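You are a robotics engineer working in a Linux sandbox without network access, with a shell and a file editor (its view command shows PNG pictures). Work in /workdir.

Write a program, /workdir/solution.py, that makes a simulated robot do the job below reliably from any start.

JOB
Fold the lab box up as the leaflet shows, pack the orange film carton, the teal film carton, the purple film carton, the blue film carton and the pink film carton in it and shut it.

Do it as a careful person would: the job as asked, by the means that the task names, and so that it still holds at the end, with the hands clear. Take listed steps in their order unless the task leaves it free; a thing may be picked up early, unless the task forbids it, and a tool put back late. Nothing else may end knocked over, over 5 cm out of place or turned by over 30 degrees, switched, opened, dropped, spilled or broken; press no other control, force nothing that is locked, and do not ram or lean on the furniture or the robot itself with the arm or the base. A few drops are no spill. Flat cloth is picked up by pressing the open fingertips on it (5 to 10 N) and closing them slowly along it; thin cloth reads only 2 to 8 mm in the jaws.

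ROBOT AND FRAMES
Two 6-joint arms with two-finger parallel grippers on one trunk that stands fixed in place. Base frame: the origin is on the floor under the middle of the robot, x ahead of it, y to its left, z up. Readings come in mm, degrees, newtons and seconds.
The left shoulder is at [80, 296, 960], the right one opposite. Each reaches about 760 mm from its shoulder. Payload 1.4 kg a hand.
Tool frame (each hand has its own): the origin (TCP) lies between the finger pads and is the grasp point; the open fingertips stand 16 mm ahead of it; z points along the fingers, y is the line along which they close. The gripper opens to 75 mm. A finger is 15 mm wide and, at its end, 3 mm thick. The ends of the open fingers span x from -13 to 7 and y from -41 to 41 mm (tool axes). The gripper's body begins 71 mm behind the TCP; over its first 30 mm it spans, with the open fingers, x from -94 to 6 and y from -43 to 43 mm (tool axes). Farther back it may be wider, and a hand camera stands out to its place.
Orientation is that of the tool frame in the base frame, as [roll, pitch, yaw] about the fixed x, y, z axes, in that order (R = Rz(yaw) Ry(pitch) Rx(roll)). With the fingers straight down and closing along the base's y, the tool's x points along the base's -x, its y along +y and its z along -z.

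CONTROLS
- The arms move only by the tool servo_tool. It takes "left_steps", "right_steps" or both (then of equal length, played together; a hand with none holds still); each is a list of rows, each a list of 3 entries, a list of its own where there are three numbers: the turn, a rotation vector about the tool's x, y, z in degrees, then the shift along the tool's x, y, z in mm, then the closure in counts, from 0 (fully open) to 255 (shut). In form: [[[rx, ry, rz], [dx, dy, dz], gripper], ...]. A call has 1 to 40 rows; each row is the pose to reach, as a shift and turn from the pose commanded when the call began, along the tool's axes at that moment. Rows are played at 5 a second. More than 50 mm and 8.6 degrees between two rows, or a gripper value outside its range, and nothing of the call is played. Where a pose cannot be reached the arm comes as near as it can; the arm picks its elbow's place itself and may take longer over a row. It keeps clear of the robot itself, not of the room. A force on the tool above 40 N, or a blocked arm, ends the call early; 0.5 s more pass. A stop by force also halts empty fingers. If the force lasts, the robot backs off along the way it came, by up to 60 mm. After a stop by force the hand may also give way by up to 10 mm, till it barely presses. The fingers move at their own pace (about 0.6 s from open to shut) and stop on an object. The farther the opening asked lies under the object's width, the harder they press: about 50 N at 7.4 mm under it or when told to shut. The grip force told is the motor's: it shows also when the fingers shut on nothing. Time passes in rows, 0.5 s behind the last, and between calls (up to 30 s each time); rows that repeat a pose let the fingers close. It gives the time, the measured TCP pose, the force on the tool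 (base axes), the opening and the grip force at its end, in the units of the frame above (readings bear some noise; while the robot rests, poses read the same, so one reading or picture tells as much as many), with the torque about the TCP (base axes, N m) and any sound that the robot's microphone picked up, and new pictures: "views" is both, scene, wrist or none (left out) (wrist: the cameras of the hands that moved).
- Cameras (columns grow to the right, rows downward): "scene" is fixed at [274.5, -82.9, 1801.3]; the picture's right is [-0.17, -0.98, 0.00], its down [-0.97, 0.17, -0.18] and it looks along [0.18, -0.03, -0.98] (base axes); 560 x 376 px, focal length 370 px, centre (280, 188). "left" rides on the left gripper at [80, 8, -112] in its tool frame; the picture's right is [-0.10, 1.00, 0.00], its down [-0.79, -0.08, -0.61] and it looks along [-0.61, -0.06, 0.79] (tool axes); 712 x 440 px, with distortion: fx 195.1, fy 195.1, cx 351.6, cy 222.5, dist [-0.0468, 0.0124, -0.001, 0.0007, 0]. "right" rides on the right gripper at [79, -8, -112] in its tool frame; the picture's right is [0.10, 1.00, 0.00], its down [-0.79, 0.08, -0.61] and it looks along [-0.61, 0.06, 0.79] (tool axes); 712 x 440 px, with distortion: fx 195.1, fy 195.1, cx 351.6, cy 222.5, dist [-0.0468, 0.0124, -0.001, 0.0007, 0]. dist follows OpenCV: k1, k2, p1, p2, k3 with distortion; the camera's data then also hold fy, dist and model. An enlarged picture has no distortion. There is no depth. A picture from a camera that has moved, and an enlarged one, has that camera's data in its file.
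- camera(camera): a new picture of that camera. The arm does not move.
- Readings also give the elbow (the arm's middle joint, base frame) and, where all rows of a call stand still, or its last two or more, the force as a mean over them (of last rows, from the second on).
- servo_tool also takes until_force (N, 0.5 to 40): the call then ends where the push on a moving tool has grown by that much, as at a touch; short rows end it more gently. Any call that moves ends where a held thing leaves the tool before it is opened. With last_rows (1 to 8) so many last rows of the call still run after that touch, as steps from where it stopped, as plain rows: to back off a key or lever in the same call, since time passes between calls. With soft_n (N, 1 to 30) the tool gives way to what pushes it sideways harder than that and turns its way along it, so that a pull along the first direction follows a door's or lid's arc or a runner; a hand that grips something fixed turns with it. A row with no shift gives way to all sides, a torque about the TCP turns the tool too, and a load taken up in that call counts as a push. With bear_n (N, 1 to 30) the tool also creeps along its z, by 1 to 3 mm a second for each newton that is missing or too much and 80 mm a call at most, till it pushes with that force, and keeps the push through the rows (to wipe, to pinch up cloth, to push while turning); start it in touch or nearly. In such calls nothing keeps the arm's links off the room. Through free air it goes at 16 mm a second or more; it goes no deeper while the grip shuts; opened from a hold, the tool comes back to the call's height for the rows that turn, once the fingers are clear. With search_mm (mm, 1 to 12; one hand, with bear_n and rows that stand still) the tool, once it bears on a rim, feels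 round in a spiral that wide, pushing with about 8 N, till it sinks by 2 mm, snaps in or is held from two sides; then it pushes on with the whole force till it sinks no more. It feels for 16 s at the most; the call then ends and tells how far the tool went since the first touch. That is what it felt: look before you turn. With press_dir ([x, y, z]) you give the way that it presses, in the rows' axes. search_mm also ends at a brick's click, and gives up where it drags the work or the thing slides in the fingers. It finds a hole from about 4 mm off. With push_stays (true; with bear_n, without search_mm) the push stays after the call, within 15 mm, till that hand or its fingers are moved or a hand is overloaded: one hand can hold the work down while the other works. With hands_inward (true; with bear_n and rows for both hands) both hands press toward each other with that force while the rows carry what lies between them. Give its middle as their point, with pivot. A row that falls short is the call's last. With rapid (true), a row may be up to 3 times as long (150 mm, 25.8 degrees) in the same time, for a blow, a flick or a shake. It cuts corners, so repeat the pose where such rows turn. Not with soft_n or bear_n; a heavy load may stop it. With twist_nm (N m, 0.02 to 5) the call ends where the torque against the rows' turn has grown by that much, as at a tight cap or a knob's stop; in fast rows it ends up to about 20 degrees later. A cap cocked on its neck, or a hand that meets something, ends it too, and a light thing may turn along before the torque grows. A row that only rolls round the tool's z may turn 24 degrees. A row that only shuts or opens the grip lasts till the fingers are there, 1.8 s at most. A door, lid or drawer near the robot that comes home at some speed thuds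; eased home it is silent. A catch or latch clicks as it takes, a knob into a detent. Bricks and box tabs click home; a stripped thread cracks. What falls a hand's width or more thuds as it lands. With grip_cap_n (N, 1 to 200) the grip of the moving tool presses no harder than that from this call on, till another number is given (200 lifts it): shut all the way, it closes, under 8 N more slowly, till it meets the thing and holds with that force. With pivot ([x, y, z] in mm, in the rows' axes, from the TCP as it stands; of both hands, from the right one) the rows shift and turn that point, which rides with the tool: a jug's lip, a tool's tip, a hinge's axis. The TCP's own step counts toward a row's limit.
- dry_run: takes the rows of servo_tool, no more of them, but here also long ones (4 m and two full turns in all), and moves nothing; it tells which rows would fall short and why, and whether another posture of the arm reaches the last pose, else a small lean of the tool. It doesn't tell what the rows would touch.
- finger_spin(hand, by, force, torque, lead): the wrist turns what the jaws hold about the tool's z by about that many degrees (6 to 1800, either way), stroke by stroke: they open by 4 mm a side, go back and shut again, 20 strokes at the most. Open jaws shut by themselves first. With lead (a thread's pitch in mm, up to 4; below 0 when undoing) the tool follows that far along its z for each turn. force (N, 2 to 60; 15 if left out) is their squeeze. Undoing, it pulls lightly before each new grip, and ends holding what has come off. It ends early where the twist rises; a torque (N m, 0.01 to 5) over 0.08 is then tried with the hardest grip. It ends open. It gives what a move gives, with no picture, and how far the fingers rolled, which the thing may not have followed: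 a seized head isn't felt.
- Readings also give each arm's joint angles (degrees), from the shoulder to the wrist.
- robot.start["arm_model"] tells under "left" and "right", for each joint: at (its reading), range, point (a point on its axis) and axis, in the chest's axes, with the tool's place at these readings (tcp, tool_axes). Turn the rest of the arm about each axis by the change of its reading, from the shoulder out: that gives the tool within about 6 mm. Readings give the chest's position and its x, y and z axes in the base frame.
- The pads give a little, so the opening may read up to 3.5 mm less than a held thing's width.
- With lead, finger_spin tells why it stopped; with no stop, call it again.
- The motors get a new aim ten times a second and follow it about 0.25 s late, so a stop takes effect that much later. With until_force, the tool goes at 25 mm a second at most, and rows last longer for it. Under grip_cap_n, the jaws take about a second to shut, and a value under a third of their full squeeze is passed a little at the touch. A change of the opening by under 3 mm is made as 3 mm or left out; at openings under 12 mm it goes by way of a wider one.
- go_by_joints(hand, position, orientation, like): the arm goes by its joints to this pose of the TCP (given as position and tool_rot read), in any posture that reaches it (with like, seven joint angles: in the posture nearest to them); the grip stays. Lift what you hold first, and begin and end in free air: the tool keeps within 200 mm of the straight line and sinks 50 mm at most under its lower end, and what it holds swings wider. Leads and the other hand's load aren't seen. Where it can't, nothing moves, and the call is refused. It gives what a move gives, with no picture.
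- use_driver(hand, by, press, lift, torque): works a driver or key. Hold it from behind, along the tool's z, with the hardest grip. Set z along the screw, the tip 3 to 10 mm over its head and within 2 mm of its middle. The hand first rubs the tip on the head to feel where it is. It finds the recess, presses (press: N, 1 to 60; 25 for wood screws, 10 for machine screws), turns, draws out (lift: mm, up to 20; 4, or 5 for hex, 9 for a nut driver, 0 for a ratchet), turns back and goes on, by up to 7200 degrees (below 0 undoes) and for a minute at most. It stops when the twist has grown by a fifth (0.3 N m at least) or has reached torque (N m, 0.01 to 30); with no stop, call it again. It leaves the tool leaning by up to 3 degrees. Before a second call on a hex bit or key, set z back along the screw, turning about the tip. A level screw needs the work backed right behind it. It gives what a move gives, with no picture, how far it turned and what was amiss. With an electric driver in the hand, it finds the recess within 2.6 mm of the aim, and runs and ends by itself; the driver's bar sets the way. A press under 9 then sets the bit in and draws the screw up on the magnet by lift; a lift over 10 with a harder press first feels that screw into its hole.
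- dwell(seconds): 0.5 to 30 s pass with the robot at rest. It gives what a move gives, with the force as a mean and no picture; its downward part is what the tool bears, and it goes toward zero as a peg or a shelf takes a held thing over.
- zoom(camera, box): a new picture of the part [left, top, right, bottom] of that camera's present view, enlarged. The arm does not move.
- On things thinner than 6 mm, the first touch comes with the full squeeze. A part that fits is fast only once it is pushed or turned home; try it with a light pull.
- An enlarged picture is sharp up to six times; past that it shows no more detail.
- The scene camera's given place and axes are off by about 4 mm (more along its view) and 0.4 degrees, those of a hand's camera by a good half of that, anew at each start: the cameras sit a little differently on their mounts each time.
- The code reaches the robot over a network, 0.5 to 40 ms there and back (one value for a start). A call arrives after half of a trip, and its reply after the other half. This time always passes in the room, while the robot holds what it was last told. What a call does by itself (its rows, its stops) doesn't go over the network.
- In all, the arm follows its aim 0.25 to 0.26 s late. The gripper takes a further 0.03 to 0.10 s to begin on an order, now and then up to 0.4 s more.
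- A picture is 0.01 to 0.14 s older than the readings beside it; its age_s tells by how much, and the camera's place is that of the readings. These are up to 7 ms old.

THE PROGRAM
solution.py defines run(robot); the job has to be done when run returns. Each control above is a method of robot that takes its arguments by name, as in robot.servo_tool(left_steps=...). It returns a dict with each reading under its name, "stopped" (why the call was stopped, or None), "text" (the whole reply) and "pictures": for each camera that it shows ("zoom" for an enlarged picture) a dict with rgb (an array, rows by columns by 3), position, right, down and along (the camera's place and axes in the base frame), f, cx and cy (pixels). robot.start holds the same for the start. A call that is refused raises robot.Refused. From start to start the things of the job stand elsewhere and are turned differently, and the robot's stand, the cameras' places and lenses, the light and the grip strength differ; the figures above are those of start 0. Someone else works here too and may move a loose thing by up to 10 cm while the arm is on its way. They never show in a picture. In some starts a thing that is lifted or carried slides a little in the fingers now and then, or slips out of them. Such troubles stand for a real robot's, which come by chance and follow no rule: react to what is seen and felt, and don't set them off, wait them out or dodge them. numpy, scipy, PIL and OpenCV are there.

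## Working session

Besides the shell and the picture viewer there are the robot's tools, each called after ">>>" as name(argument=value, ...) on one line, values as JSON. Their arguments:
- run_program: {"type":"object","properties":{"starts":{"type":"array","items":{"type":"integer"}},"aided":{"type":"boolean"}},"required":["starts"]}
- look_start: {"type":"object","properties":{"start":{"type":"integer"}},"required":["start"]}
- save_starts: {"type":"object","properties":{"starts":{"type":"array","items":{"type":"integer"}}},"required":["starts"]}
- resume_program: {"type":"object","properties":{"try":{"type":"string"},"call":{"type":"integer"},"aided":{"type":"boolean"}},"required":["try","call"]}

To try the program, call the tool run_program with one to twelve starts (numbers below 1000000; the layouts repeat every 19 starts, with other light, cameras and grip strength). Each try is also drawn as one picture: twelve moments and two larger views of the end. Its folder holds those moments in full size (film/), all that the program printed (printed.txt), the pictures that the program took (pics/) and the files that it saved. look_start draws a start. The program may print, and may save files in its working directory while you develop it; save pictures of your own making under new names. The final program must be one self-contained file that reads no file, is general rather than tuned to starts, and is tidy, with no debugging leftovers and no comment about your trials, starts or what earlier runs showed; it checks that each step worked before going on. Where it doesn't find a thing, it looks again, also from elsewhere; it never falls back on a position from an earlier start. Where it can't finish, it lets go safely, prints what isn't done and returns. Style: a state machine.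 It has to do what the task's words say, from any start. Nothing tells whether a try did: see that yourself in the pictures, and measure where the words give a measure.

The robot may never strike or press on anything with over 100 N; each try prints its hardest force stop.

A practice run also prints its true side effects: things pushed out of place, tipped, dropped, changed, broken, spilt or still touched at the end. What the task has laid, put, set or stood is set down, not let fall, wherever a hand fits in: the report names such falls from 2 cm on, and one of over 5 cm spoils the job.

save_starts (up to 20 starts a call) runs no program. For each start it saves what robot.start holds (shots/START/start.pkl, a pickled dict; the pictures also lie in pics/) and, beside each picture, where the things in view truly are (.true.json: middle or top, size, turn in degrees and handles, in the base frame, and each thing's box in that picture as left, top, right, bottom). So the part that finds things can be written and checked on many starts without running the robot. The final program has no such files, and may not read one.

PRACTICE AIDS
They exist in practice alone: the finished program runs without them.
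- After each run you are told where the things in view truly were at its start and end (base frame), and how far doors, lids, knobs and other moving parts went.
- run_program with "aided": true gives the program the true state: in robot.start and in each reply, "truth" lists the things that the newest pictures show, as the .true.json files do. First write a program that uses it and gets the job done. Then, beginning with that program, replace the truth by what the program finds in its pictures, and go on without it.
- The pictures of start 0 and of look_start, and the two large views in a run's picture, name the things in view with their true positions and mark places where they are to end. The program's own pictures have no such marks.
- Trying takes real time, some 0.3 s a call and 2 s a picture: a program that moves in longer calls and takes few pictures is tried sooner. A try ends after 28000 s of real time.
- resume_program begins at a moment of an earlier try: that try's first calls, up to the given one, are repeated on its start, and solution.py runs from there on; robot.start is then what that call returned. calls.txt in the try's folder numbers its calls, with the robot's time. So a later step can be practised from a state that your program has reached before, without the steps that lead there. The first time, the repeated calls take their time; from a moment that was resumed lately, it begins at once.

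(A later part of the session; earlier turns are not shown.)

View /workdir/view/a.png

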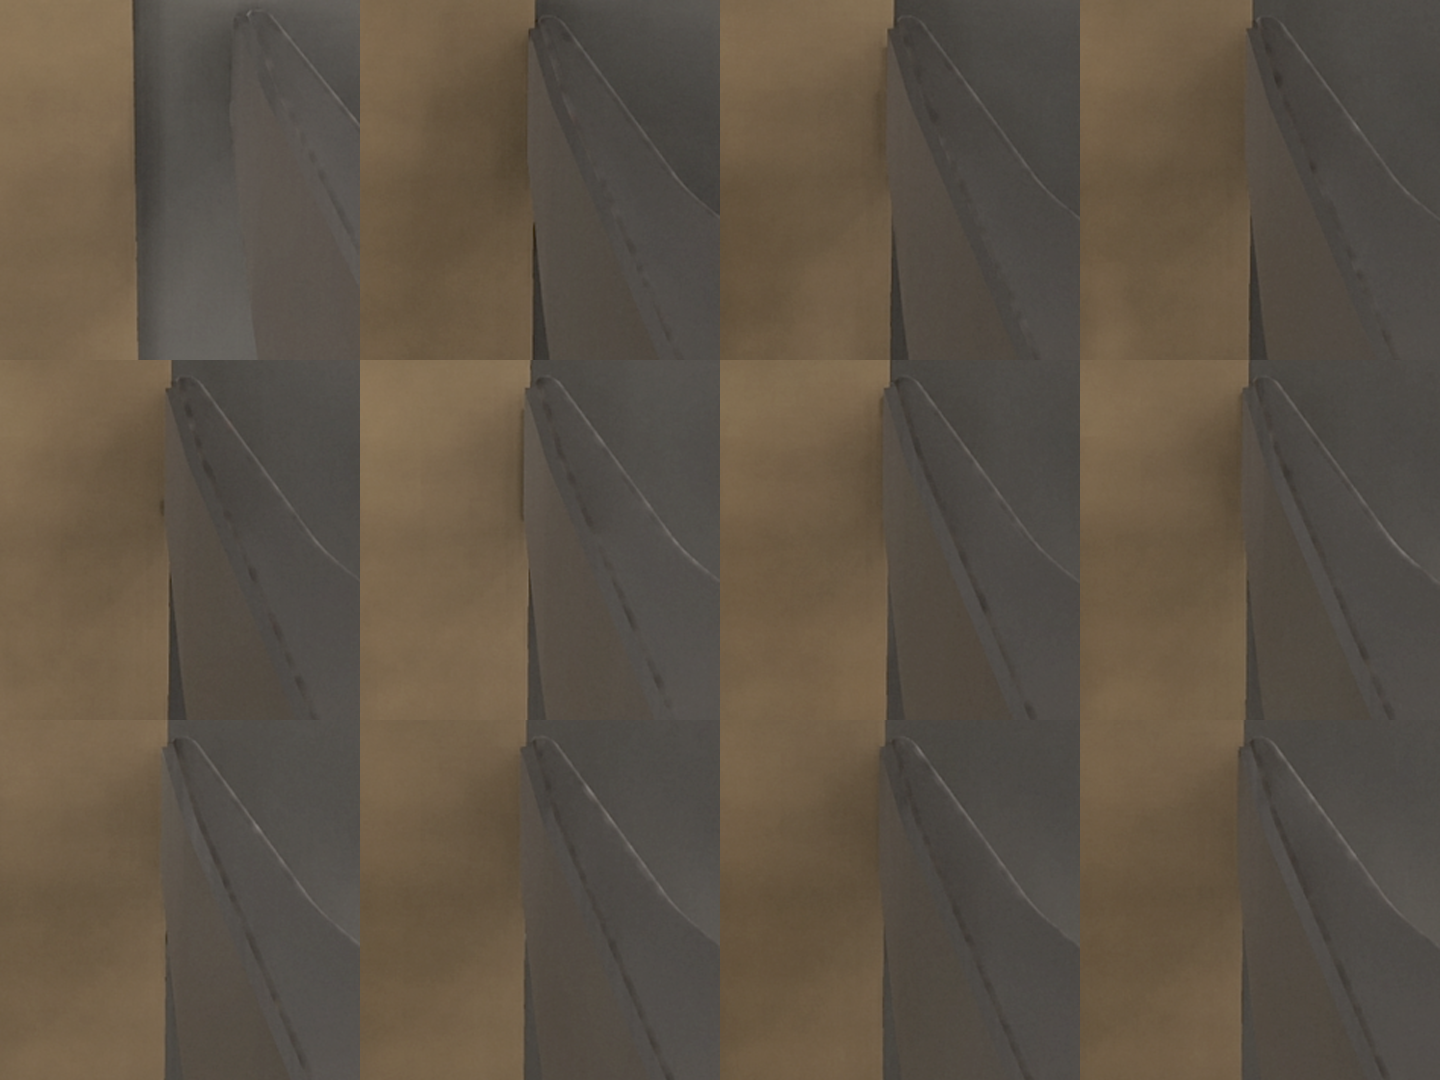

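```bash
cd /workdir && ls && ls src tools runs && cat mk && cat src/a_geom.py src/b_model.py
```

```text
mk
pics
runs
shots
solution.py
src
start0
tools
view
runs:
002_start0
003_start1
003_start20
003_start5
004_start0
004_start16
005_start8
006_start8
007_start8
008_start10
009_start8
010_start8
011_start8
012_start8
013_start8
014_start8
015_start8
016_start8
017_start8
018_start8
019_start8
020_start8
021_start8
022_start8
023_start8
024_start8
025_start8

src:
a_geom.py
b_model.py
c_picture.py
d_tips.py
dev0.py
dev1.py
e1.py
e10.py
e11.py
e12.py
e13.py
e2.py
e3.py
e4.py
e5.py
e6.py
e7.py
e8.py
e9.py
lib0.py

tools:
colfit.py
env.py
errfit.py
fr.py
handrect.py
kinfit.py
layouts.py
mont.py
plot.py
pnp0.py
rect.py
s1.py
#!/bin/bash
cd /workdir; cat src/[a-d]_*.py src/dev0.py src/dev1.py src/$1.py > solution.py
import numpy as np
import cv2
from scipy.spatial.transform import Rotation

HANDS = ("left", "right")
SIDE = {"left": 1, "right": -1}


# ---------------------------------------------------------------- poses and arm kinematics

def rot(axis, degrees):
    c, s = np.cos(np.radians(degrees)), np.sin(np.radians(degrees))
    return np.array({"x": [[1, 0, 0], [0, c, -s], [0, s, c]],
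                     "y": [[c, 0, s], [0, 1, 0], [-s, 0, c]],
                     "z": [[c, -s, 0], [s, c, 0], [0, 0, 1]]}[axis], float)


def pose(rotation=np.eye(3), position=(0, 0, 0)):
    T = np.eye(4)
    T[:3, :3], T[:3, 3] = rotation, position
    return T


def shift(x, y, z):
    return pose(position=(x, y, z))


def inverse(T):
    return pose(T[:3, :3].T, -T[:3, :3].T @ T[:3, 3])


def apply(T, points):
    return np.asarray(points, float) @ T[:3, :3].T + T[:3, 3]


def turn_of(rotation):
    """Rotation vector in degrees."""
    return Rotation.from_matrix(rotation).as_rotvec(degrees=True)


def turned(vector):
    return cv2.Rodrigues(np.radians(np.asarray(vector, float)))[0]


def blend(A, B, s):
    rotation = A[:3, :3] @ turned(s * turn_of(A[:3, :3].T @ B[:3, :3]))
    return pose(rotation, (1 - s) * A[:3, 3] + s * B[:3, 3])


def unit(v):
    v = np.asarray(v, float)
    return v / np.linalg.norm(v, axis=-1, keepdims=True)


def wrap(degrees, period=360):
    return (degrees + period / 2) % period - period / 2


def yaw_of(T):
    return np.degrees(np.arctan2(T[1, 0], T[0, 0]))


DOWN = np.diag([-1.0, 1.0, -1.0])
SHOULDER, UPPER_ARM, FOREARM, ELBOW_SET, WRIST, HAND, FINGER_SET = 20, 264, 245, 60, 74.2, 166.1, 44
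JOINT_RANGE = np.array([[-148, 173], [-88, 118], [2, 175], [-88, 88], [2, 178], [-118, 118]], float)


def arm_base(hand):
    return np.array([60.0, 300.0 * SIDE[hand], 960.0])


def chain(hand, q):
    """The tool's pose, and a point and the axis of each joint."""
    s = SIDE[hand]
    links = [("z", -s, q[0], (SHOULDER, 0, 0)), ("y", 1, q[1], (0, 0, UPPER_ARM)),
             ("y", 1, q[2], (-ELBOW_SET, 0, FOREARM)), ("y", 1, q[3], (0, 0, WRIST)),
             ("x", -s, q[4] - 90, (0, 0, 0)), ("z", -s, q[5], (FINGER_SET, 0, HAND))]
    R, p, points, axes = np.eye(3), arm_base(hand), [], []
    for axis, sign, angle, link in links:
        points.append(p)
        axes.append(sign * R[:, "xyz".index(axis)])
        R = R @ rot(axis, sign * angle)
        p = p + R @ link
    return pose(R, p), np.array(points), np.array(axes)


def forward(hand, q):
    return chain(hand, q)[0]


def jacobian(hand, q):
    """Tool shift (mm) and turn (degrees) for each degree of each joint."""
    T, points, axes = chain(hand, q)
    return np.vstack([np.radians(np.cross(axes, T[:3, 3] - points)).T, axes.T])


def joints_for(hand, T):
    """Joint angles for a tool pose, and the margin in degrees to the nearest limit."""
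    s = SIDE[hand]
    wrist = apply(T, (-FINGER_SET, 0, -HAND)) - arm_base(hand)
    heading = np.degrees(np.arctan2(wrist[1], wrist[0]))
    M = rot("z", -heading) @ T[:3, :3]
    pitch = np.arctan2(M[0, 2], M[2, 2])
    lean = np.degrees(-np.arcsin(np.clip(M[1, 2], -1, 1)))
    roll = np.degrees(np.arctan2(M[1, 0], M[1, 1]))
    out = np.hypot(wrist[0], wrist[1]) - SHOULDER - WRIST * np.sin(pitch)
    up = wrist[2] - WRIST * np.cos(pitch)
    fore = np.hypot(FOREARM, ELBOW_SET)
    cosine = (out ** 2 + up ** 2 - UPPER_ARM ** 2 - fore ** 2) / (2 * UPPER_ARM * fore)
    bend = np.arccos(np.clip(cosine, -1, 1))
    q2 = np.arctan2(out, up) - np.arctan2(fore * np.sin(bend), UPPER_ARM + fore * np.cos(bend))
    q3 = bend + np.arctan2(ELBOW_SET, FOREARM)
    q = np.array([-s * heading, np.degrees(q2), np.degrees(q3), wrap(np.degrees(pitch - q2 - q3)),
                  90 - s * lean, -s * roll])
    stretch = np.degrees(bend) - 12 - 200 * max(cosine - 1, 0)
    return q, min((q - JOINT_RANGE[:, 0]).min(), (JOINT_RANGE[:, 1] - q).min(), stretch)


# ---------------------------------------------------------------- the box
# Box frame: origin on the table under the middle of the floor panel, y towards the front wall,
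# z up. "far" is the +x side, "near" the -x side. Outlines are those of the flat blank.

CARD = 3.0
HALF_X, HALF_Y, WALL = 81.5, 76.5, 48.0
EAR_Y = 73.2


def mirrored(points):
    return [(-x, y) for x, y in points[::-1]]


def symmetric(points):
    return points + mirrored(points)


def build_panels():
    """name: (parent, point on the crease, crease direction, outline, indices of its cut edges)"""
    inner = [(78, 131.6), (75.3, 176.8), (62.7, 176.8), (59.6, 179.8), (29.4, 179.8), (26.7, 176.8)]
    panels = {
        "floor": (None, (0, 0), (1, 0), symmetric([(81.5, -76.5), (81.5, 76.5)]), ()),
        "front": ("floor", (0, 76.5), (1, 0), symmetric([(82.7, 76.5), (82.7, 124.6)]), (0, 2)),
        "rim": ("front", (0, 124.6), (1, 0), symmetric([(78.3, 124.6), (78, 131.6)]), (0, 2)),
        "inner": ("rim", (0, 131.6), (1, 0), symmetric(inner), range(11)),
        "back": ("floor", (0, -76.5), (-1, 0), symmetric([(81.3, -124.3), (81.3, -76.5)]), (0, 2)),
        "lid": ("back", (0, -124.3), (-1, 0), symmetric([(77.3, -267.6), (77.3, -124.3)]), ()),
        "flap": ("lid", (0, -267.6), (-1, 0), symmetric([(59.8, -306.7), (71.6, -267.6)]), (0, 1, 2)),
    }
    side = [(81.5, -73.2), (129.2, -73.2), (129.2, 73.2), (81.5, 73.2)]
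    front_ear = [(85, 73.2), (127.1, 73.2), (127.1, 113), (117, 132.5), (85, 132.5)]
    back_ear = [(85, -128.1), (117, -128.1), (127.1, -108.6), (127.1, -73.2), (85, -73.2)]
    wing = [(77.3, -260.3), (116.4, -244.5), (116.4, -174.8), (108.7, -159), (101, -147),
            (91.2, -136.7), (85, -132.5), (77.3, -131)]
    for name, s in (("far", 1), ("near", -1)):
        for part, parent, point, axis, outline, cut in (
                ("side", "floor", (s * 81.5, 0), (0, -s), side, (1,)),
                ("front ear", name + " side", (0, 73.2), (1, 0), front_ear, (1, 2, 3, 4)),
                ("back ear", name + " side", (0, -73.2), (-1, 0), back_ear, (0, 1, 2, 4)),
                ("wing", "lid", (s * 77.3, 0), (0, -s), wing, range(7))):
            if s < 0:
                outline, cut = mirrored(outline), [(-2 - i) % len(outline) for i in cut]
            panels[f"{name} {part}"] = (parent, point, axis, outline, cut)
    return panels


PANELS = build_panels()
SLOTS = [[(x, 67.5), (x, 72.2), (x + 36.5, 72.2), (x + 36.5, 67.5)] for x in (-63, 26.5)]


def panel_poses(angles):
    """For each panel, the map from the flat blank to the box folded by these crease angles."""
    poses = {None: np.eye(4)}
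    for name, (parent, point, axis, _, _) in PANELS.items():
        R, p = turned(np.array([*axis, 0]) * angles.get(name, 0.0)), np.array([*point, CARD / 2])
        poses[name] = poses[parent] @ pose(R, p - R @ p)
    return poses


def edge_samples(outline, edges, spacing):
    """Points along edges of an anticlockwise outline, with outward normals."""
    points, normals = [], []
    for i in edges:
        a, b = np.array(outline[i], float), np.array(outline[(i + 1) % len(outline)], float)
        count = int(np.linalg.norm(b - a) / spacing - 0.5)
        for k in range(count):
            points.append([*(a + (b - a) * (k + 1) / (count + 1)), 0])
            normals.append(unit([b[1] - a[1], a[0] - b[0], 0]))
    return np.reshape(points, (-1, 3)), np.reshape(normals, (-1, 3))


def inside(outline, points):
    """Which points lie in the convex hull of an outline."""
    hull = cv2.convexHull(np.float32(outline))[:, 0]
    along, to = np.roll(hull, -1, 0) - hull, points[..., None, :2] - hull
    return (along[:, 0] * to[..., 1] - along[:, 1] * to[..., 0] > 0).all(-1)


def blank_edges():
    """Samples of the flat blank's border with the table."""
    parts = [edge_samples(p[3], p[4], 4) for p in PANELS.values()]
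    points, normals = (np.vstack(x) for x in zip(*parts))
    free = ~np.any([inside(p[3], points + 6 * normals) for p in PANELS.values()], axis=0)
    parts = [(points[free], normals[free])] + [edge_samples(s, (0, 2), 4) for s in SLOTS]
    return tuple(np.vstack(x) for x in zip(*parts))
```

```bash
cd /workdir && cat src/c_picture.py src/d_tips.py src/dev0.py src/dev1.py
```

```text
# ---------------------------------------------------------------- pictures

class Picture:
    """A picture with its lens. `place` is the camera's pose as the robot reports it."""

    def __init__(self, data):
        self.rgb = np.asarray(data["rgb"], np.float32)
        self.height, self.width = self.rgb.shape[:2]
        self.focal = np.array([data["f"], data.get("fy") or data["f"]], float)
        self.centre = np.array([data["cx"], data["cy"]], float) - 0.5
        self.lens = np.zeros(5) if data.get("dist") is None else np.array(data["dist"], float)
        axes = np.column_stack([data["right"], data["down"], data["along"]])
        self.place = pose(Rotation.from_matrix(axes).as_matrix(), data["position"])

    def project(self, points):
        """Pixels of points given in the camera's frame."""
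        depth = np.maximum(points[..., 2], 1.0)
        x, y = points[..., 0] / depth, points[..., 1] / depth
        k1, k2, p1, p2, k3 = self.lens
        r = np.minimum(x * x + y * y, 9)
        gain = 1 + r * (k1 + r * (k2 + r * k3))
        bent = np.stack([x * gain + 2 * p1 * x * y + p2 * (r + 2 * x * x),
                         y * gain + p1 * (r + 2 * y * y) + 2 * p2 * x * y], -1)
        return np.clip(bent * self.focal + self.centre, -9999, 9999)

    def rays(self, pixels):
        matrix = np.array([[self.focal[0], 0, self.centre[0]], [0, self.focal[1], self.centre[1]], [0, 0, 1]])
        flat = cv2.undistortPoints(np.asarray(pixels, float).reshape(-1, 1, 2), matrix, self.lens)[:, 0]
        return unit(np.column_stack([flat, np.ones(len(flat))]))

    def holds(self, pixels, border=3):
        return ((pixels > border) & (pixels < np.array([self.width, self.height]) - 1 - border)).all(-1)


def sample(image, pixels):
    flat = np.asarray(pixels, np.float32).reshape(-1, 2)
    padded = np.resize(flat, (-(-len(flat) // 256), 256, 2))
    values = cv2.remap(image, padded, None, cv2.INTER_LINEAR, borderMode=cv2.BORDER_REPLICATE)
    return values.reshape(-1, *image.shape[2:])[:len(flat)].reshape(*np.shape(pixels)[:-1], *image.shape[2:])


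FINGERTIP = np.array([7.0, 0.0, 13.6])   # the corner of the shut fingers that the hand camera sees
TIP_THICKNESS = 3.1


def mount_from_fingertips(picture, mount, opening):
    """Correct a hand camera's place on its tool from an enlarged view of the fingertips over card."""
    eye = mount[:3, 3]
    look = unit((FINGERTIP - eye) * (1, 0, 1))
    up = np.array([look[2], 0, -look[0]])
    step = 0.1
    heights, tips = np.arange(14, -16, -step), []
    warmth = cv2.GaussianBlur(picture.rgb[..., 0] - 0.7 * picture.rgb[..., 2], (0, 0), 1)
    for s in (-1, 1):
        across = s * (opening / 2 + np.arange(-12, 16, step))
        grid = FINGERTIP + heights[:, None, None] * up + across[None, :, None] * np.array([0, 1, 0])
        patch = sample(warmth, picture.project(apply(inverse(mount), grid)))
        dark = np.percentile(patch, 2)
        card = cv2.morphologyEx(patch, cv2.MORPH_CLOSE, np.ones((1, 71)))
        finger = (patch < (dark + card) / 2) & (card > dark + 8) | (patch < dark + 6)
        count, labels, stats, _ = cv2.connectedComponentsWithStats(
            cv2.morphologyEx(finger.astype(np.uint8), cv2.MORPH_OPEN, np.ones((5, 5))))
        if count < 2:
            return None
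        best = 1 + stats[1:, cv2.CC_STAT_AREA].argmax()
        top = stats[best, cv2.CC_STAT_TOP]
        rows = [np.flatnonzero(row == best) for row in labels[top + 8:top + 20]]
        if top == 0 or len(rows) < 12 or not all(10 < len(row) < 70 for row in rows):
            return None
        outer = np.mean([across[row[-1]] for row in rows])
        tips.append(FINGERTIP + heights[top] * up + (0, outer, 0))
    scale = (opening + 2 * TIP_THICKNESS) / (tips[1][1] - tips[0][1])
    return shift(*(FINGERTIP - eye - scale * (np.mean(tips, 0) - eye))) @ mount

import pickle, time, sys
from scipy.optimize import least_squares
np.set_printoptions(precision=1,suppress=True,linewidth=200)
LOG=open('log.txt','w')
def log(*a): print(*a,file=LOG,flush=True)
STIFF=np.array([80,80,80,10,10,10.])
FRIC=np.array([.42,1.05,.78,.6,.62,.6]); SAG=np.array([0,.17,.11,.03,0,0])
class Arm:
    def __init__(s,h,r):
        s.h=h;s.off=np.zeros(6);s.trim=np.zeros(6);s.read(r);s.cmd=s.reading;s.sign=np.zeros(6);s.push=np.zeros(3);s.open=75
        s.mount=inverse(s.reading)@Picture(r['pictures'][h]).place if h in r.get('pictures',{}) else None
        s.goal=s.pose()
    def read(s,r):
        h=s.h;s.reading=U=pose(Rotation.from_euler('xyz',r[h+'_tool_rot'],degrees=True).as_matrix(),r[h+'_position'])
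        q=np.delete(r[h+'_joint angles'],2);T=forward(h,q);J=jacobian(h,q)
        e=np.r_[U[:3,3]-T[:3,3],turn_of(U[:3,:3]@T[:3,:3].T)];W=np.array([1/.15]*3+[1/.035]*3)
        s.q=q+np.linalg.lstsq(np.vstack([J*W[:,None],np.eye(6)/.035]),np.r_[e*W,np.zeros(6)],rcond=None)[0]
        s.F=np.array(r.get(h+'_mean force',r[h+'_contact_force']));s.opening=r[h+'_opening']
    def pose(s): return forward(s.h,s.q+s.off+s.trim)
    def rows(s,P,force=None):
        out=[];q0=s.q;I=inverse(s.cmd)
        for k,(T,o,*f) in enumerate(P):
            if f: force=f[0]
            q,m=joints_for(s.h,T);q=q-s.off-s.trim
            if m<2: log('!!! limit',s.h,q,m)
            d=q-q0;s.sign=np.clip(s.sign+d/.03,-1,1);q0=q
            qc=q+FRIC*s.sign-SAG
            s.push=s.push+np.clip((np.zeros(3) if force is None else force)-s.push,[-1.5,-1.5,-6],[1.5,1.5,6]);_,pts,axs=chain(s.h,q);qc=qc+np.degrees(np.cross(axs,apply(_,getattr(s,'at',(0,0,16)))-pts)@s.push/1000/STIFF)
            qc=np.clip(qc,JOINT_RANGE[:,0]+1.5,JOINT_RANGE[:,1]-1.5)
            s.qc=qc;s.goal=T;s.open=o
            out.append((forward(s.h,qc),int(round(255*(1-o/75)))))
        return out
def card_score(p):
    im=p.rgb;return (im[...,0]-im[...,2])/(im.sum(-1)+30)
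def unhid(u): return ~((u[:,1]>190)&(abs(u[:,0]-350)<60+(u[:,1]-190)))
BP,BN=blank_edges()
def fit_blank(p,C,ranges=(30,20,12,6,3,3),keep=None):
    im=p.rgb;ch=card_score(p);fine=im[...,0]-im[...,2]*.8;P,N=(BP,BN) if keep is None else (BP[keep(BP)],BN[keep(BP)])
    for rng in ranges:
        X=P.copy();X[:,2]=np.where(((C[:3,3]-P)*N).sum(1)>0,0,3)
        I=inverse(C);Xc=apply(I,X);u=p.project(Xc);t=unit(p.project(apply(I,X+np.cross(N,[0,0,.5])))-u+1e-9);n=np.c_[-t[:,1],t[:,0]];n*=np.sign(((p.project(apply(I,X+.5*N))-u)*n).sum(1))[:,None]
        ok=(Xc[:,2]>20)&p.holds(u)&unhid(u)
        s=np.arange(-rng-2,rng+2.1,.5);v=sample(ch if rng>4 else fine,u[:,None]+s[None,:,None]*n[:,None])
        g=v[:,:-4]-v[:,4:];k=np.clip(g.argmax(1),1,g.shape[1]-2);i=np.arange(len(k));a,b,c=g[i,k-1],g[i,k],g[i,k+1]
        d=s[2:-2][k]+.5*np.clip(.5*(a-c)/(a-2*b+c-1e-9),-1,1);ok&=b>(0.03 if rng>4 else 8)
        tg=u+d[:,None]*n
        f=lambda x:((p.project(apply(inverse(C@pose(turned(x[:3]),x[3:])),X[ok]))-tg[ok])*n[ok]).sum(1)
        o=least_squares(f,np.zeros(6),loss='cauchy',f_scale=max(.4,rng/8),max_nfev=8);C=C@pose(turned(o.x[:3]),o.x[3:])
    return C,ok.sum(),np.median(abs(o.fun))
NAMES={'left side':'far side','right side':'near side','front wall':'front','wall top':'rim','inner wall':'inner','back wall':'back','lid flap':'flap','lid':'lid','left lid wing':'far wing','right lid wing':'near wing','left front ear':'far front ear','right front ear':'near front ear','left back ear':'far back ear','right back ear':'near back ear'}
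class Bot:
    def __init__(s,robot):
        s.r=robot;s.a={h:Arm(h,robot.start) for h in HANDS};s.ang={};s.note(robot.start);s.n=0
        s.scene=Picture(robot.start['pictures']['scene'])
    def note(s,r):
        for t in r.get('truth',[]):
            if t['name']=='lab box': s.tb=t;s.B=pose(rot('z',t['yaw']-180),t['centre'][:2]+[740])
            if t['name'][8:] in NAMES: s.ang[NAMES[t['name'][8:]]]=t['now']
    def state(s): return (s.tb['centre'],s.tb['yaw'],s.tb['tilt'],{k:v for k,v in s.ang.items() if abs(v)>.6})
    def call(s,f,**k):
        r=getattr(s.r,f)(**k);s.n+=1;s.note(r)
        if 'time_s' in r and 'left_position' in r:
            s.last=r
            for a in s.a.values(): a.read(r)
        if r.get('stopped'): log('STOP',r['stopped'])
        for l in r['text'].split('\n'):
            if not any(l.startswith(x) for x in ('time','left_','right_','chest','left joints','right joints')) and 'times;' not in l and f!='camera': log('TEXT',l[:200])
        return r
    def sync(s,h,T):
        s.call('go_by_joints',hand=h,position=T[:3,3].tolist(),orientation=Rotation.from_matrix(T[:3,:3]).as_euler('xyz',degrees=True).tolist());s.a[h].cmd=s.a[h].goal=T
    def play(s,P,force={},**kw):
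        n=max(map(len,P.values()));P={h:p+[p[-1]]*(n-len(p)) for h,p in P.items()}
        C={h:[(s.a[h].cmd,0)]+s.a[h].rows(p,force.get(h)) for h,p in P.items()};R={h:[] for h in P}
        for k in range(n):
            m=1+int(max(max(np.linalg.norm(c[k][0][:3,3]-c[k+1][0][:3,3])/48,np.linalg.norm(turn_of(c[k][0][:3,:3].T@c[k+1][0][:3,:3]))/8.4) for c in C.values()))
            for h,c in C.items(): R[h]+=[(blend(c[k][0],c[k+1][0],(i+1)/m),c[k+1][1]) for i in range(m)]
        for k in range(0,len(R[h]),40):
            A={}
            for h in R:
                I=inverse(s.a[h].cmd);A[h+'_steps']=[[turn_of((I@T)[:3,:3]).tolist(),(I@T)[:3,3].tolist(),g] for T,g in R[h][k:k+40]];s.a[h].cmd=R[h][k:k+40][-1][0]
            r=s.call('servo_tool',**A,**kw)
            if 'out of reach' in r['text'] or r['stopped']: s.snap('SHORT');raise SystemExit
        return r
    def line(s,h,Ts,o=None,step=25,deg=6):
        a=s.a[h];A=a.goal;out=[]
        for T in Ts:
            n=int(max(1,np.ceil(np.linalg.norm(T[:3,3]-A[:3,3])/step),np.ceil(np.linalg.norm(turn_of(T[:3,:3].T@A[:3,:3]))/deg)))
            out+=[(blend(A,T,(k+1)/n),a.open if o is None else o) for k in range(n)];A=T
        return out
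    def go(s,h,*Ts,o=None,step=25,deg=6,hold=0,force=None,**kw):
        P=s.line(h,Ts,o,step,deg);return s.play({h:P+[P[-1]]*hold},{h:force},**kw)
    def pic(s,h): return Picture(s.call('camera',camera=h)['pictures'][h])
    def seen(s,h,**kw):
        a=s.a[h];p=s.pic(h);C,n,e=fit_blank(p,inverse(s.B)@a.pose()@a.mount,**kw);return s.B@C@inverse(a.mount)
    def calib(s,h,poses):
        a=s.a[h];D=[]
        s.go(h,poses[0],o=75);M=mount_from_fingertips(Picture(s.call('zoom',camera=h,box=[275,155,430,250])['pictures']['zoom']),a.mount,75);log('mount',(M-a.mount)[:3,3]);a.mount=M
        for T in poses: s.go(h,T);D.append((a.q,s.seen(h)))
        def res(x): return np.r_[np.concatenate([np.r_[forward(h,q+x)[:3,3]-U[:3,3],3*turn_of(forward(h,q+x)[:3,:3]@U[:3,:3].T)] for q,U in D]),x/3]
        o=least_squares(res,np.zeros(6));a.off=o.x;log('calib',h,o.x,o.fun.std());a.goal=a.pose()
    def trim(s,h,**kw):
        a=s.a[h];U=s.seen(h,ranges=(12,6,3,3),**kw);T=forward(h,a.q+a.off);J=jacobian(h,a.q);W=np.array([3,3,3,5,5,5.])
        e=np.r_[U[:3,3]-T[:3,3],turn_of(U[:3,:3]@T[:3,:3].T)]
        a.trim=np.linalg.lstsq(np.vstack([J*W[:,None],np.eye(6)/.5]),np.r_[e*W,np.zeros(6)],rcond=None)[0];return U
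    def snap(s,tag='',at=(0,0,20),half=150):
        c=apply(inverse(s.scene.place)@s.B,at);u=s.scene.project(c);w=max(47,half*1.5*s.scene.focal[0]/c[2])
        s.call('zoom',camera='scene',box=[int(max(0,u[0]-w)),int(max(0,u[1]-w/1.5)),int(min(560,u[0]+w)),int(min(376,u[1]+w/1.5))])
        log(s.n,tag,s.state(),*[f"{h[0]} {(inverse(s.B)@a.pose())[:3,3]} F{a.F} o{a.opening}" for h,a in s.a.items() if a.pose()[2,3]<950])

def tool(R,tip,at=(0,0,16)):
    R=R@DOWN;return pose(R,np.array(tip,float)-R@at)
def setup(robot):
    b=Bot(robot)
    for h in HANDS: b.sync(h,pose(DOWN,[300,300*SIDE[h],980]))
    for h in HANDS:
        b.calib(h,[b.B@pose(DOWN,[-20,0,80]),b.B@pose(DOWN,[-20,60*SIDE[h],180]),b.B@pose(rot('z',-70*SIDE[h])@DOWN,[60,60*SIDE[h],80])]);b.go(h,pose(DOWN,[320,250*SIDE[h],900]))
    return b
def press(b,h,R,xy,F=10,o=0,z=3):
    B=b.B;b.go(h,B@tool(R,[*xy,z+70]),B@tool(R,[*xy,z+8]),o=o);b.go(h,B@tool(R,[*xy,z-1]),step=3);b.go(h,b.a[h].goal,force=np.array([0,0,-F]),hold=2)
def save(b):
    pickle.dump({h:vars(a) for h,a in b.a.items()},open('/workdir/view/state_%s_%d.pkl'%(os.getcwd().split('/')[-1][:3],b.n),'wb'));log('SAVED',b.n)
def resume(robot,name):
    b=Bot.__new__(Bot);b.r=robot;b.ang={};b.n=int(name.split('_')[1]);b.a={}
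    for h,v in pickle.load(open('/workdir/view/state_%s.pkl'%name,'rb')).items(): b.a[h]=Arm.__new__(Arm);vars(b.a[h]).update(v)
    b.scene=b.pic('scene');return b
import os
def tipB(b,h,at=(0,0,16)): return apply(inverse(b.B)@b.a[h].pose(),at)
def angs(b,*names):
    P=panel_poses(b.ang)
    for n in names[:1]:
        c=apply(inverse(b.scene.place)@b.B@P[n],[*np.mean(PANELS[n][3],0),0]);u=b.scene.project(c);w=47
        b.call('zoom',camera='scene',box=[int(max(0,u[0]-w)),int(max(0,u[1]-w/1.2)),int(min(560,u[0]+w)),int(min(376,u[1]+w/1.2))])
    return [b.ang.get(n) for n in names]
_S=pickle.load(open('/workdir/view/col.pkl','rb'))[0];_S[1]=(0,-44,0,-110,27);_S[:,4]=np.maximum(_S[:,4],2)
_I=_S[:,0].astype(int);_d=np.flatnonzero(_I==1);_J=np.r_[_I,_I[_d]+1];_X=_S[np.r_[np.arange(len(_I)),_d],1:]
def spheres(h,T,o):
    q=joints_for(h,T)[0];_,P,X=chain(h,q);s=SIDE[h]
    F=[T@np.diag([1,s,1,1.])]+[T@shift(0,k*o/2,0)@np.diag([1,k,1,1.]) for k in(1,-1)]
    z=T[:3,2];x=X[4]*-s;F.append(pose(np.c_[x,np.cross(z,x),z],P[4]))
    z=unit(P[4]-P[3]);F.append(pose(np.c_[x,np.cross(z,x),z],P[4]))
    z=unit(P[3]-P[2]);y=X[3];F.append(pose(np.c_[np.cross(y,z),y,z],P[3]));F=np.array(F)[_J]
    return np.einsum('kij,kj->ki',F[:,:3,:3],_X[:,:3])+F[:,:3,3]
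def gap(a,b): return (np.linalg.norm(a[...,:,None,:]-b[...,None,:,:],axis=-1)-_X[:,3][:,None]-_X[:,3]).min()
def bodygap(a):
    k=_J<5;a=a[k];r=_X[k,3]
    return min((np.hypot(np.maximum(a[:,0]-163,0),np.maximum(a[:,2]-862,0))-r).min(),(a[:,0]-130-r)[_J[k]<3].min())
def loaded(h,T,F,at=(0,0,16)):
    q=joints_for(h,T)[0];U,pts,axs=chain(h,q);return forward(h,q+np.degrees(np.cross(axs,apply(U,at)-pts)@np.array(F)/1000/STIFF))
def lowgap(a): return (a[:,2]-_X[:,3]-740)[(_J==0)|(_J>2)].min()
```

```bash
cd /workdir && cat src/e13.py; echo ------; cat src/e11.py; echo -----; cat runs/025*/log.txt | tail -40; cat tools/env.py
```

```text
def run(robot):
    b=resume(robot,'012_20');B=b.B
    h='left';a=b.a[h];Y=60;s=1;name='far side';ims=[]
    ang=lambda:angs(b,name)[0]
    R=rot('z',-90);B=b.B
    def P(phi,o,X=70,z=3): return B@tool(rot('y',-s*phi)@R,[s*X,Y,z],(0,-s*(o/2+1.5),16))
    def rep(t):
        T=inverse(B)@a.pose();log(t,ang(),np.degrees(np.arcsin(s*T[2,1])).round(1),a.opening,b.last['left_grip_force'],tipB(b,h,(0,-s*(a.opening/2+1.5),16)),b.tb['centre'],a.F,b.last['left_wrist_torque'])
        ims.append(b.call('zoom',camera=h,box=[328,175,446,248])['pictures']['zoom']['rgb'])
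        pickle.dump(ims,open('ims.pkl','wb'))
    b.go(h,P(-3,66,z=80),P(-3,66,z=12),o=66);a.at=(0,-s*22,16)
    b.go(h,P(-3,66,z=1),step=3);b.go(h,a.goal,force=np.array([0,0,-26]),hold=5)
    z=tipB(b,h,(0,-s*34,16));log('in',z,tipB(b,h,(0,s*34,16)));z=z[2];rep('down')
    F=B[:3,:3]@np.array([-s*7,0,-26.]);w=54.7
    b.play({h:[(P(-3,w,z=z),w-3.3,F)]*6},grip_cap_n=200);rep('pinch');a.at=(0,-s*30,16)
    p0=-3
    for phi in (2,6,8,10,12,14,16,18,20,22):
        o=a.opening
        b.play({h:[(P(x,o,z=z),w-3.3,F) for x in np.linspace(p0,phi,4)[1:]]});p0=phi;rep(phi)
        if phi>5 and b.ang[name]<4: return
------
def run(robot):
    b=resume(robot,'012_20');B=b.B
    h='left';a=b.a[h];Y=0
    for s,name in ((1,'far side'),(-1,'near side')):
        ang=lambda:angs(b,name)[0]
        R=rot('z',-90);B=b.B
        def P(phi,o,X=70,z=3): return B@tool(rot('y',-s*phi)@R,[s*X,Y,z],(0,-s*(o/2+1.5),16))
        def rep(t):
            T=inverse(B)@a.pose();log(t,ang(),np.degrees(np.arcsin(s*T[2,1])).round(1),a.opening,b.last['left_grip_force'],tipB(b,h,(0,-s*(a.opening/2+1.5),16)),b.tb['centre'],b.tb['yaw'],b.tb['tilt'],a.F,b.last['left_wrist_torque'])
        b.go(h,P(-3,66,z=80),P(-3,66,z=12),o=66);a.at=(0,-s*22,16)
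        b.go(h,P(-3,66,z=1),step=3);b.go(h,a.goal,force=np.array([0,0,-26]),hold=5)
        z=tipB(b,h,(0,-s*34,16));log('in',z,tipB(b,h,(0,s*34,16)));z=z[2]
        b.play({h:[(P(-3,58,z=z),0,np.array([0,0,-26]))]*5},grip_cap_n=8);rep('touch');w=a.opening
        F=B[:3,:3]@np.array([-s*7,0,-26.])
        b.play({h:[(P(-3,w,z=z),w-3.3,F)]*6},grip_cap_n=200);rep('pinch');a.at=(0,-s*30,16)
        p0=-3
        for phi in (2,6,10,15,20,25,30,35,40,45,50)[:11 if s>0 else 8]:
            o=a.opening
            b.play({h:[(P(x,o,z=z),w-3.3-3.1*(phi>12)-3.1*(phi>32),F) for x in np.linspace(p0,phi,4)[1:]]});p0=phi;rep(phi)
            if phi>5 and b.ang[name]<4: return
        o=a.opening;F=np.array([0,0,-6.])
        b.play({h:[(P(phi,o,z=z),a.open,np.array([0,0,-26.]))]*5+[(P(phi,x,z=z),x,F) for x in np.linspace(o,66,5)[1:]]});rep('open')
        b.go(h,P(0,66,z=z+8),P(-10,66,X=77,z=z+8));rep('free');save(b)
        B=b.B;b.go(h,P(-10,45,X=77,z=z+8),o=45,hold=2);a.at=(0,0,16);b.go(h,P(-10,45,X=77,z=z+4),hold=1)
        for o in (36,28,20,12,6,0):
            b.play({h:[(P(-10,max(o,3),X=77,z=z+o/12),o,np.array([0,0,-3.]))]*3},grip_cap_n=200);rep('close %d'%o)
        for top in (10,20):
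            p0=-5
            for phi in range(0,top+1,5):
                b.play({h:[(P(x,3,X=78.5,z=z+1),0,np.array([0,0,-3.])) for x in np.linspace(p0,phi,4)[1:]]});p0=phi;rep(phi)
            b.go(h,P(top-20,3,X=78.5,z=z+3));rep('back');b.go(h,a.goal,o=40,hold=3);rep('open')
            b.call('dwell',seconds=10);rep('10 s')
            if top==10: b.go(h,a.goal,o=0,hold=3)
        b.go(h,shift(0,0,80)@a.goal);b.snap();save(b)
-----
in [69.2 58.6  0. ] [137.1  58.   -3. ]
down 0.0 -2.6 65.5 0.0 [68.9 58.6  0. ] [332.0, 27.0, 742.0] [-2.9  1.2 27.8] [-0.1, -0.12, 0.0]
pinch 1.5 -2.6 54.3 15.6 [65.2 59.5 -0. ] [334.0, 27.0, 742.0] [ 6.6 -2.1 24.1] [0.24, 0.44, -0.14]
2 6.4 1.5 54.1 14.6 [64.  59.4  0.1] [334.0, 27.0, 742.0] [ 7.5 -0.7 24.7] [0.12, 0.68, -0.17]
6 10.8 5.2 53.8 12.7 [63.4 59.9 -0.1] [334.0, 27.0, 742.0] [ 9.  -2.1 23.9] [0.12, 0.64, -0.12]
8 12.9 7.0 53.6 12.7 [63.2 59.7 -0.2] [334.0, 27.0, 742.0] [ 8.  -0.9 24.4] [0.18, 0.65, -0.21]
10 15.0 8.9 53.6 11.8 [62.8 60.  -0.4] [334.0, 27.0, 742.0] [ 9.1 -1.5 24. ] [0.16, 0.65, -0.16]
12 17.2 10.7 53.4 10.7 [62.7 60.2 -0.5] [334.0, 27.0, 742.0] [ 9.1 -0.6 23.4] [0.15, 0.66, -0.13]
14 19.5 12.7 53.1 10.4 [62.5 60.1 -0.6] [334.0, 27.0, 742.0] [ 9.2 -1.3 23.3] [0.13, 0.6, -0.13]
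16 21.7 14.7 53.1 8.5 [62.1 60.4 -0.6] [334.0, 27.0, 742.0] [ 8.  -2.2 24. ] [0.11, 0.6, -0.15]
18 23.7 16.5 52.9 8.2 [61.9 60.6 -0.9] [334.0, 27.0, 742.0] [ 9.4 -2.  23.6] [0.11, 0.58, -0.12]
20 26.0 18.5 52.9 6.6 [61.7 60.7 -1.1] [334.0, 27.0, 741.0] [ 8.7 -1.5 23.2] [0.12, 0.53, -0.15]
22 28.4 20.5 52.7 6.0 [61.5 60.7 -1. ] [334.0, 27.0, 742.0] [ 9.6 -1.2 24. ] [0.13, 0.5, -0.11]
import os;os.chdir('/tmp')
for f in 'a_geom b_model c_picture d_tips dev0 dev1'.split(): exec(open('/workdir/src/%s.py'%f).read())
os.chdir('/workdir')
```

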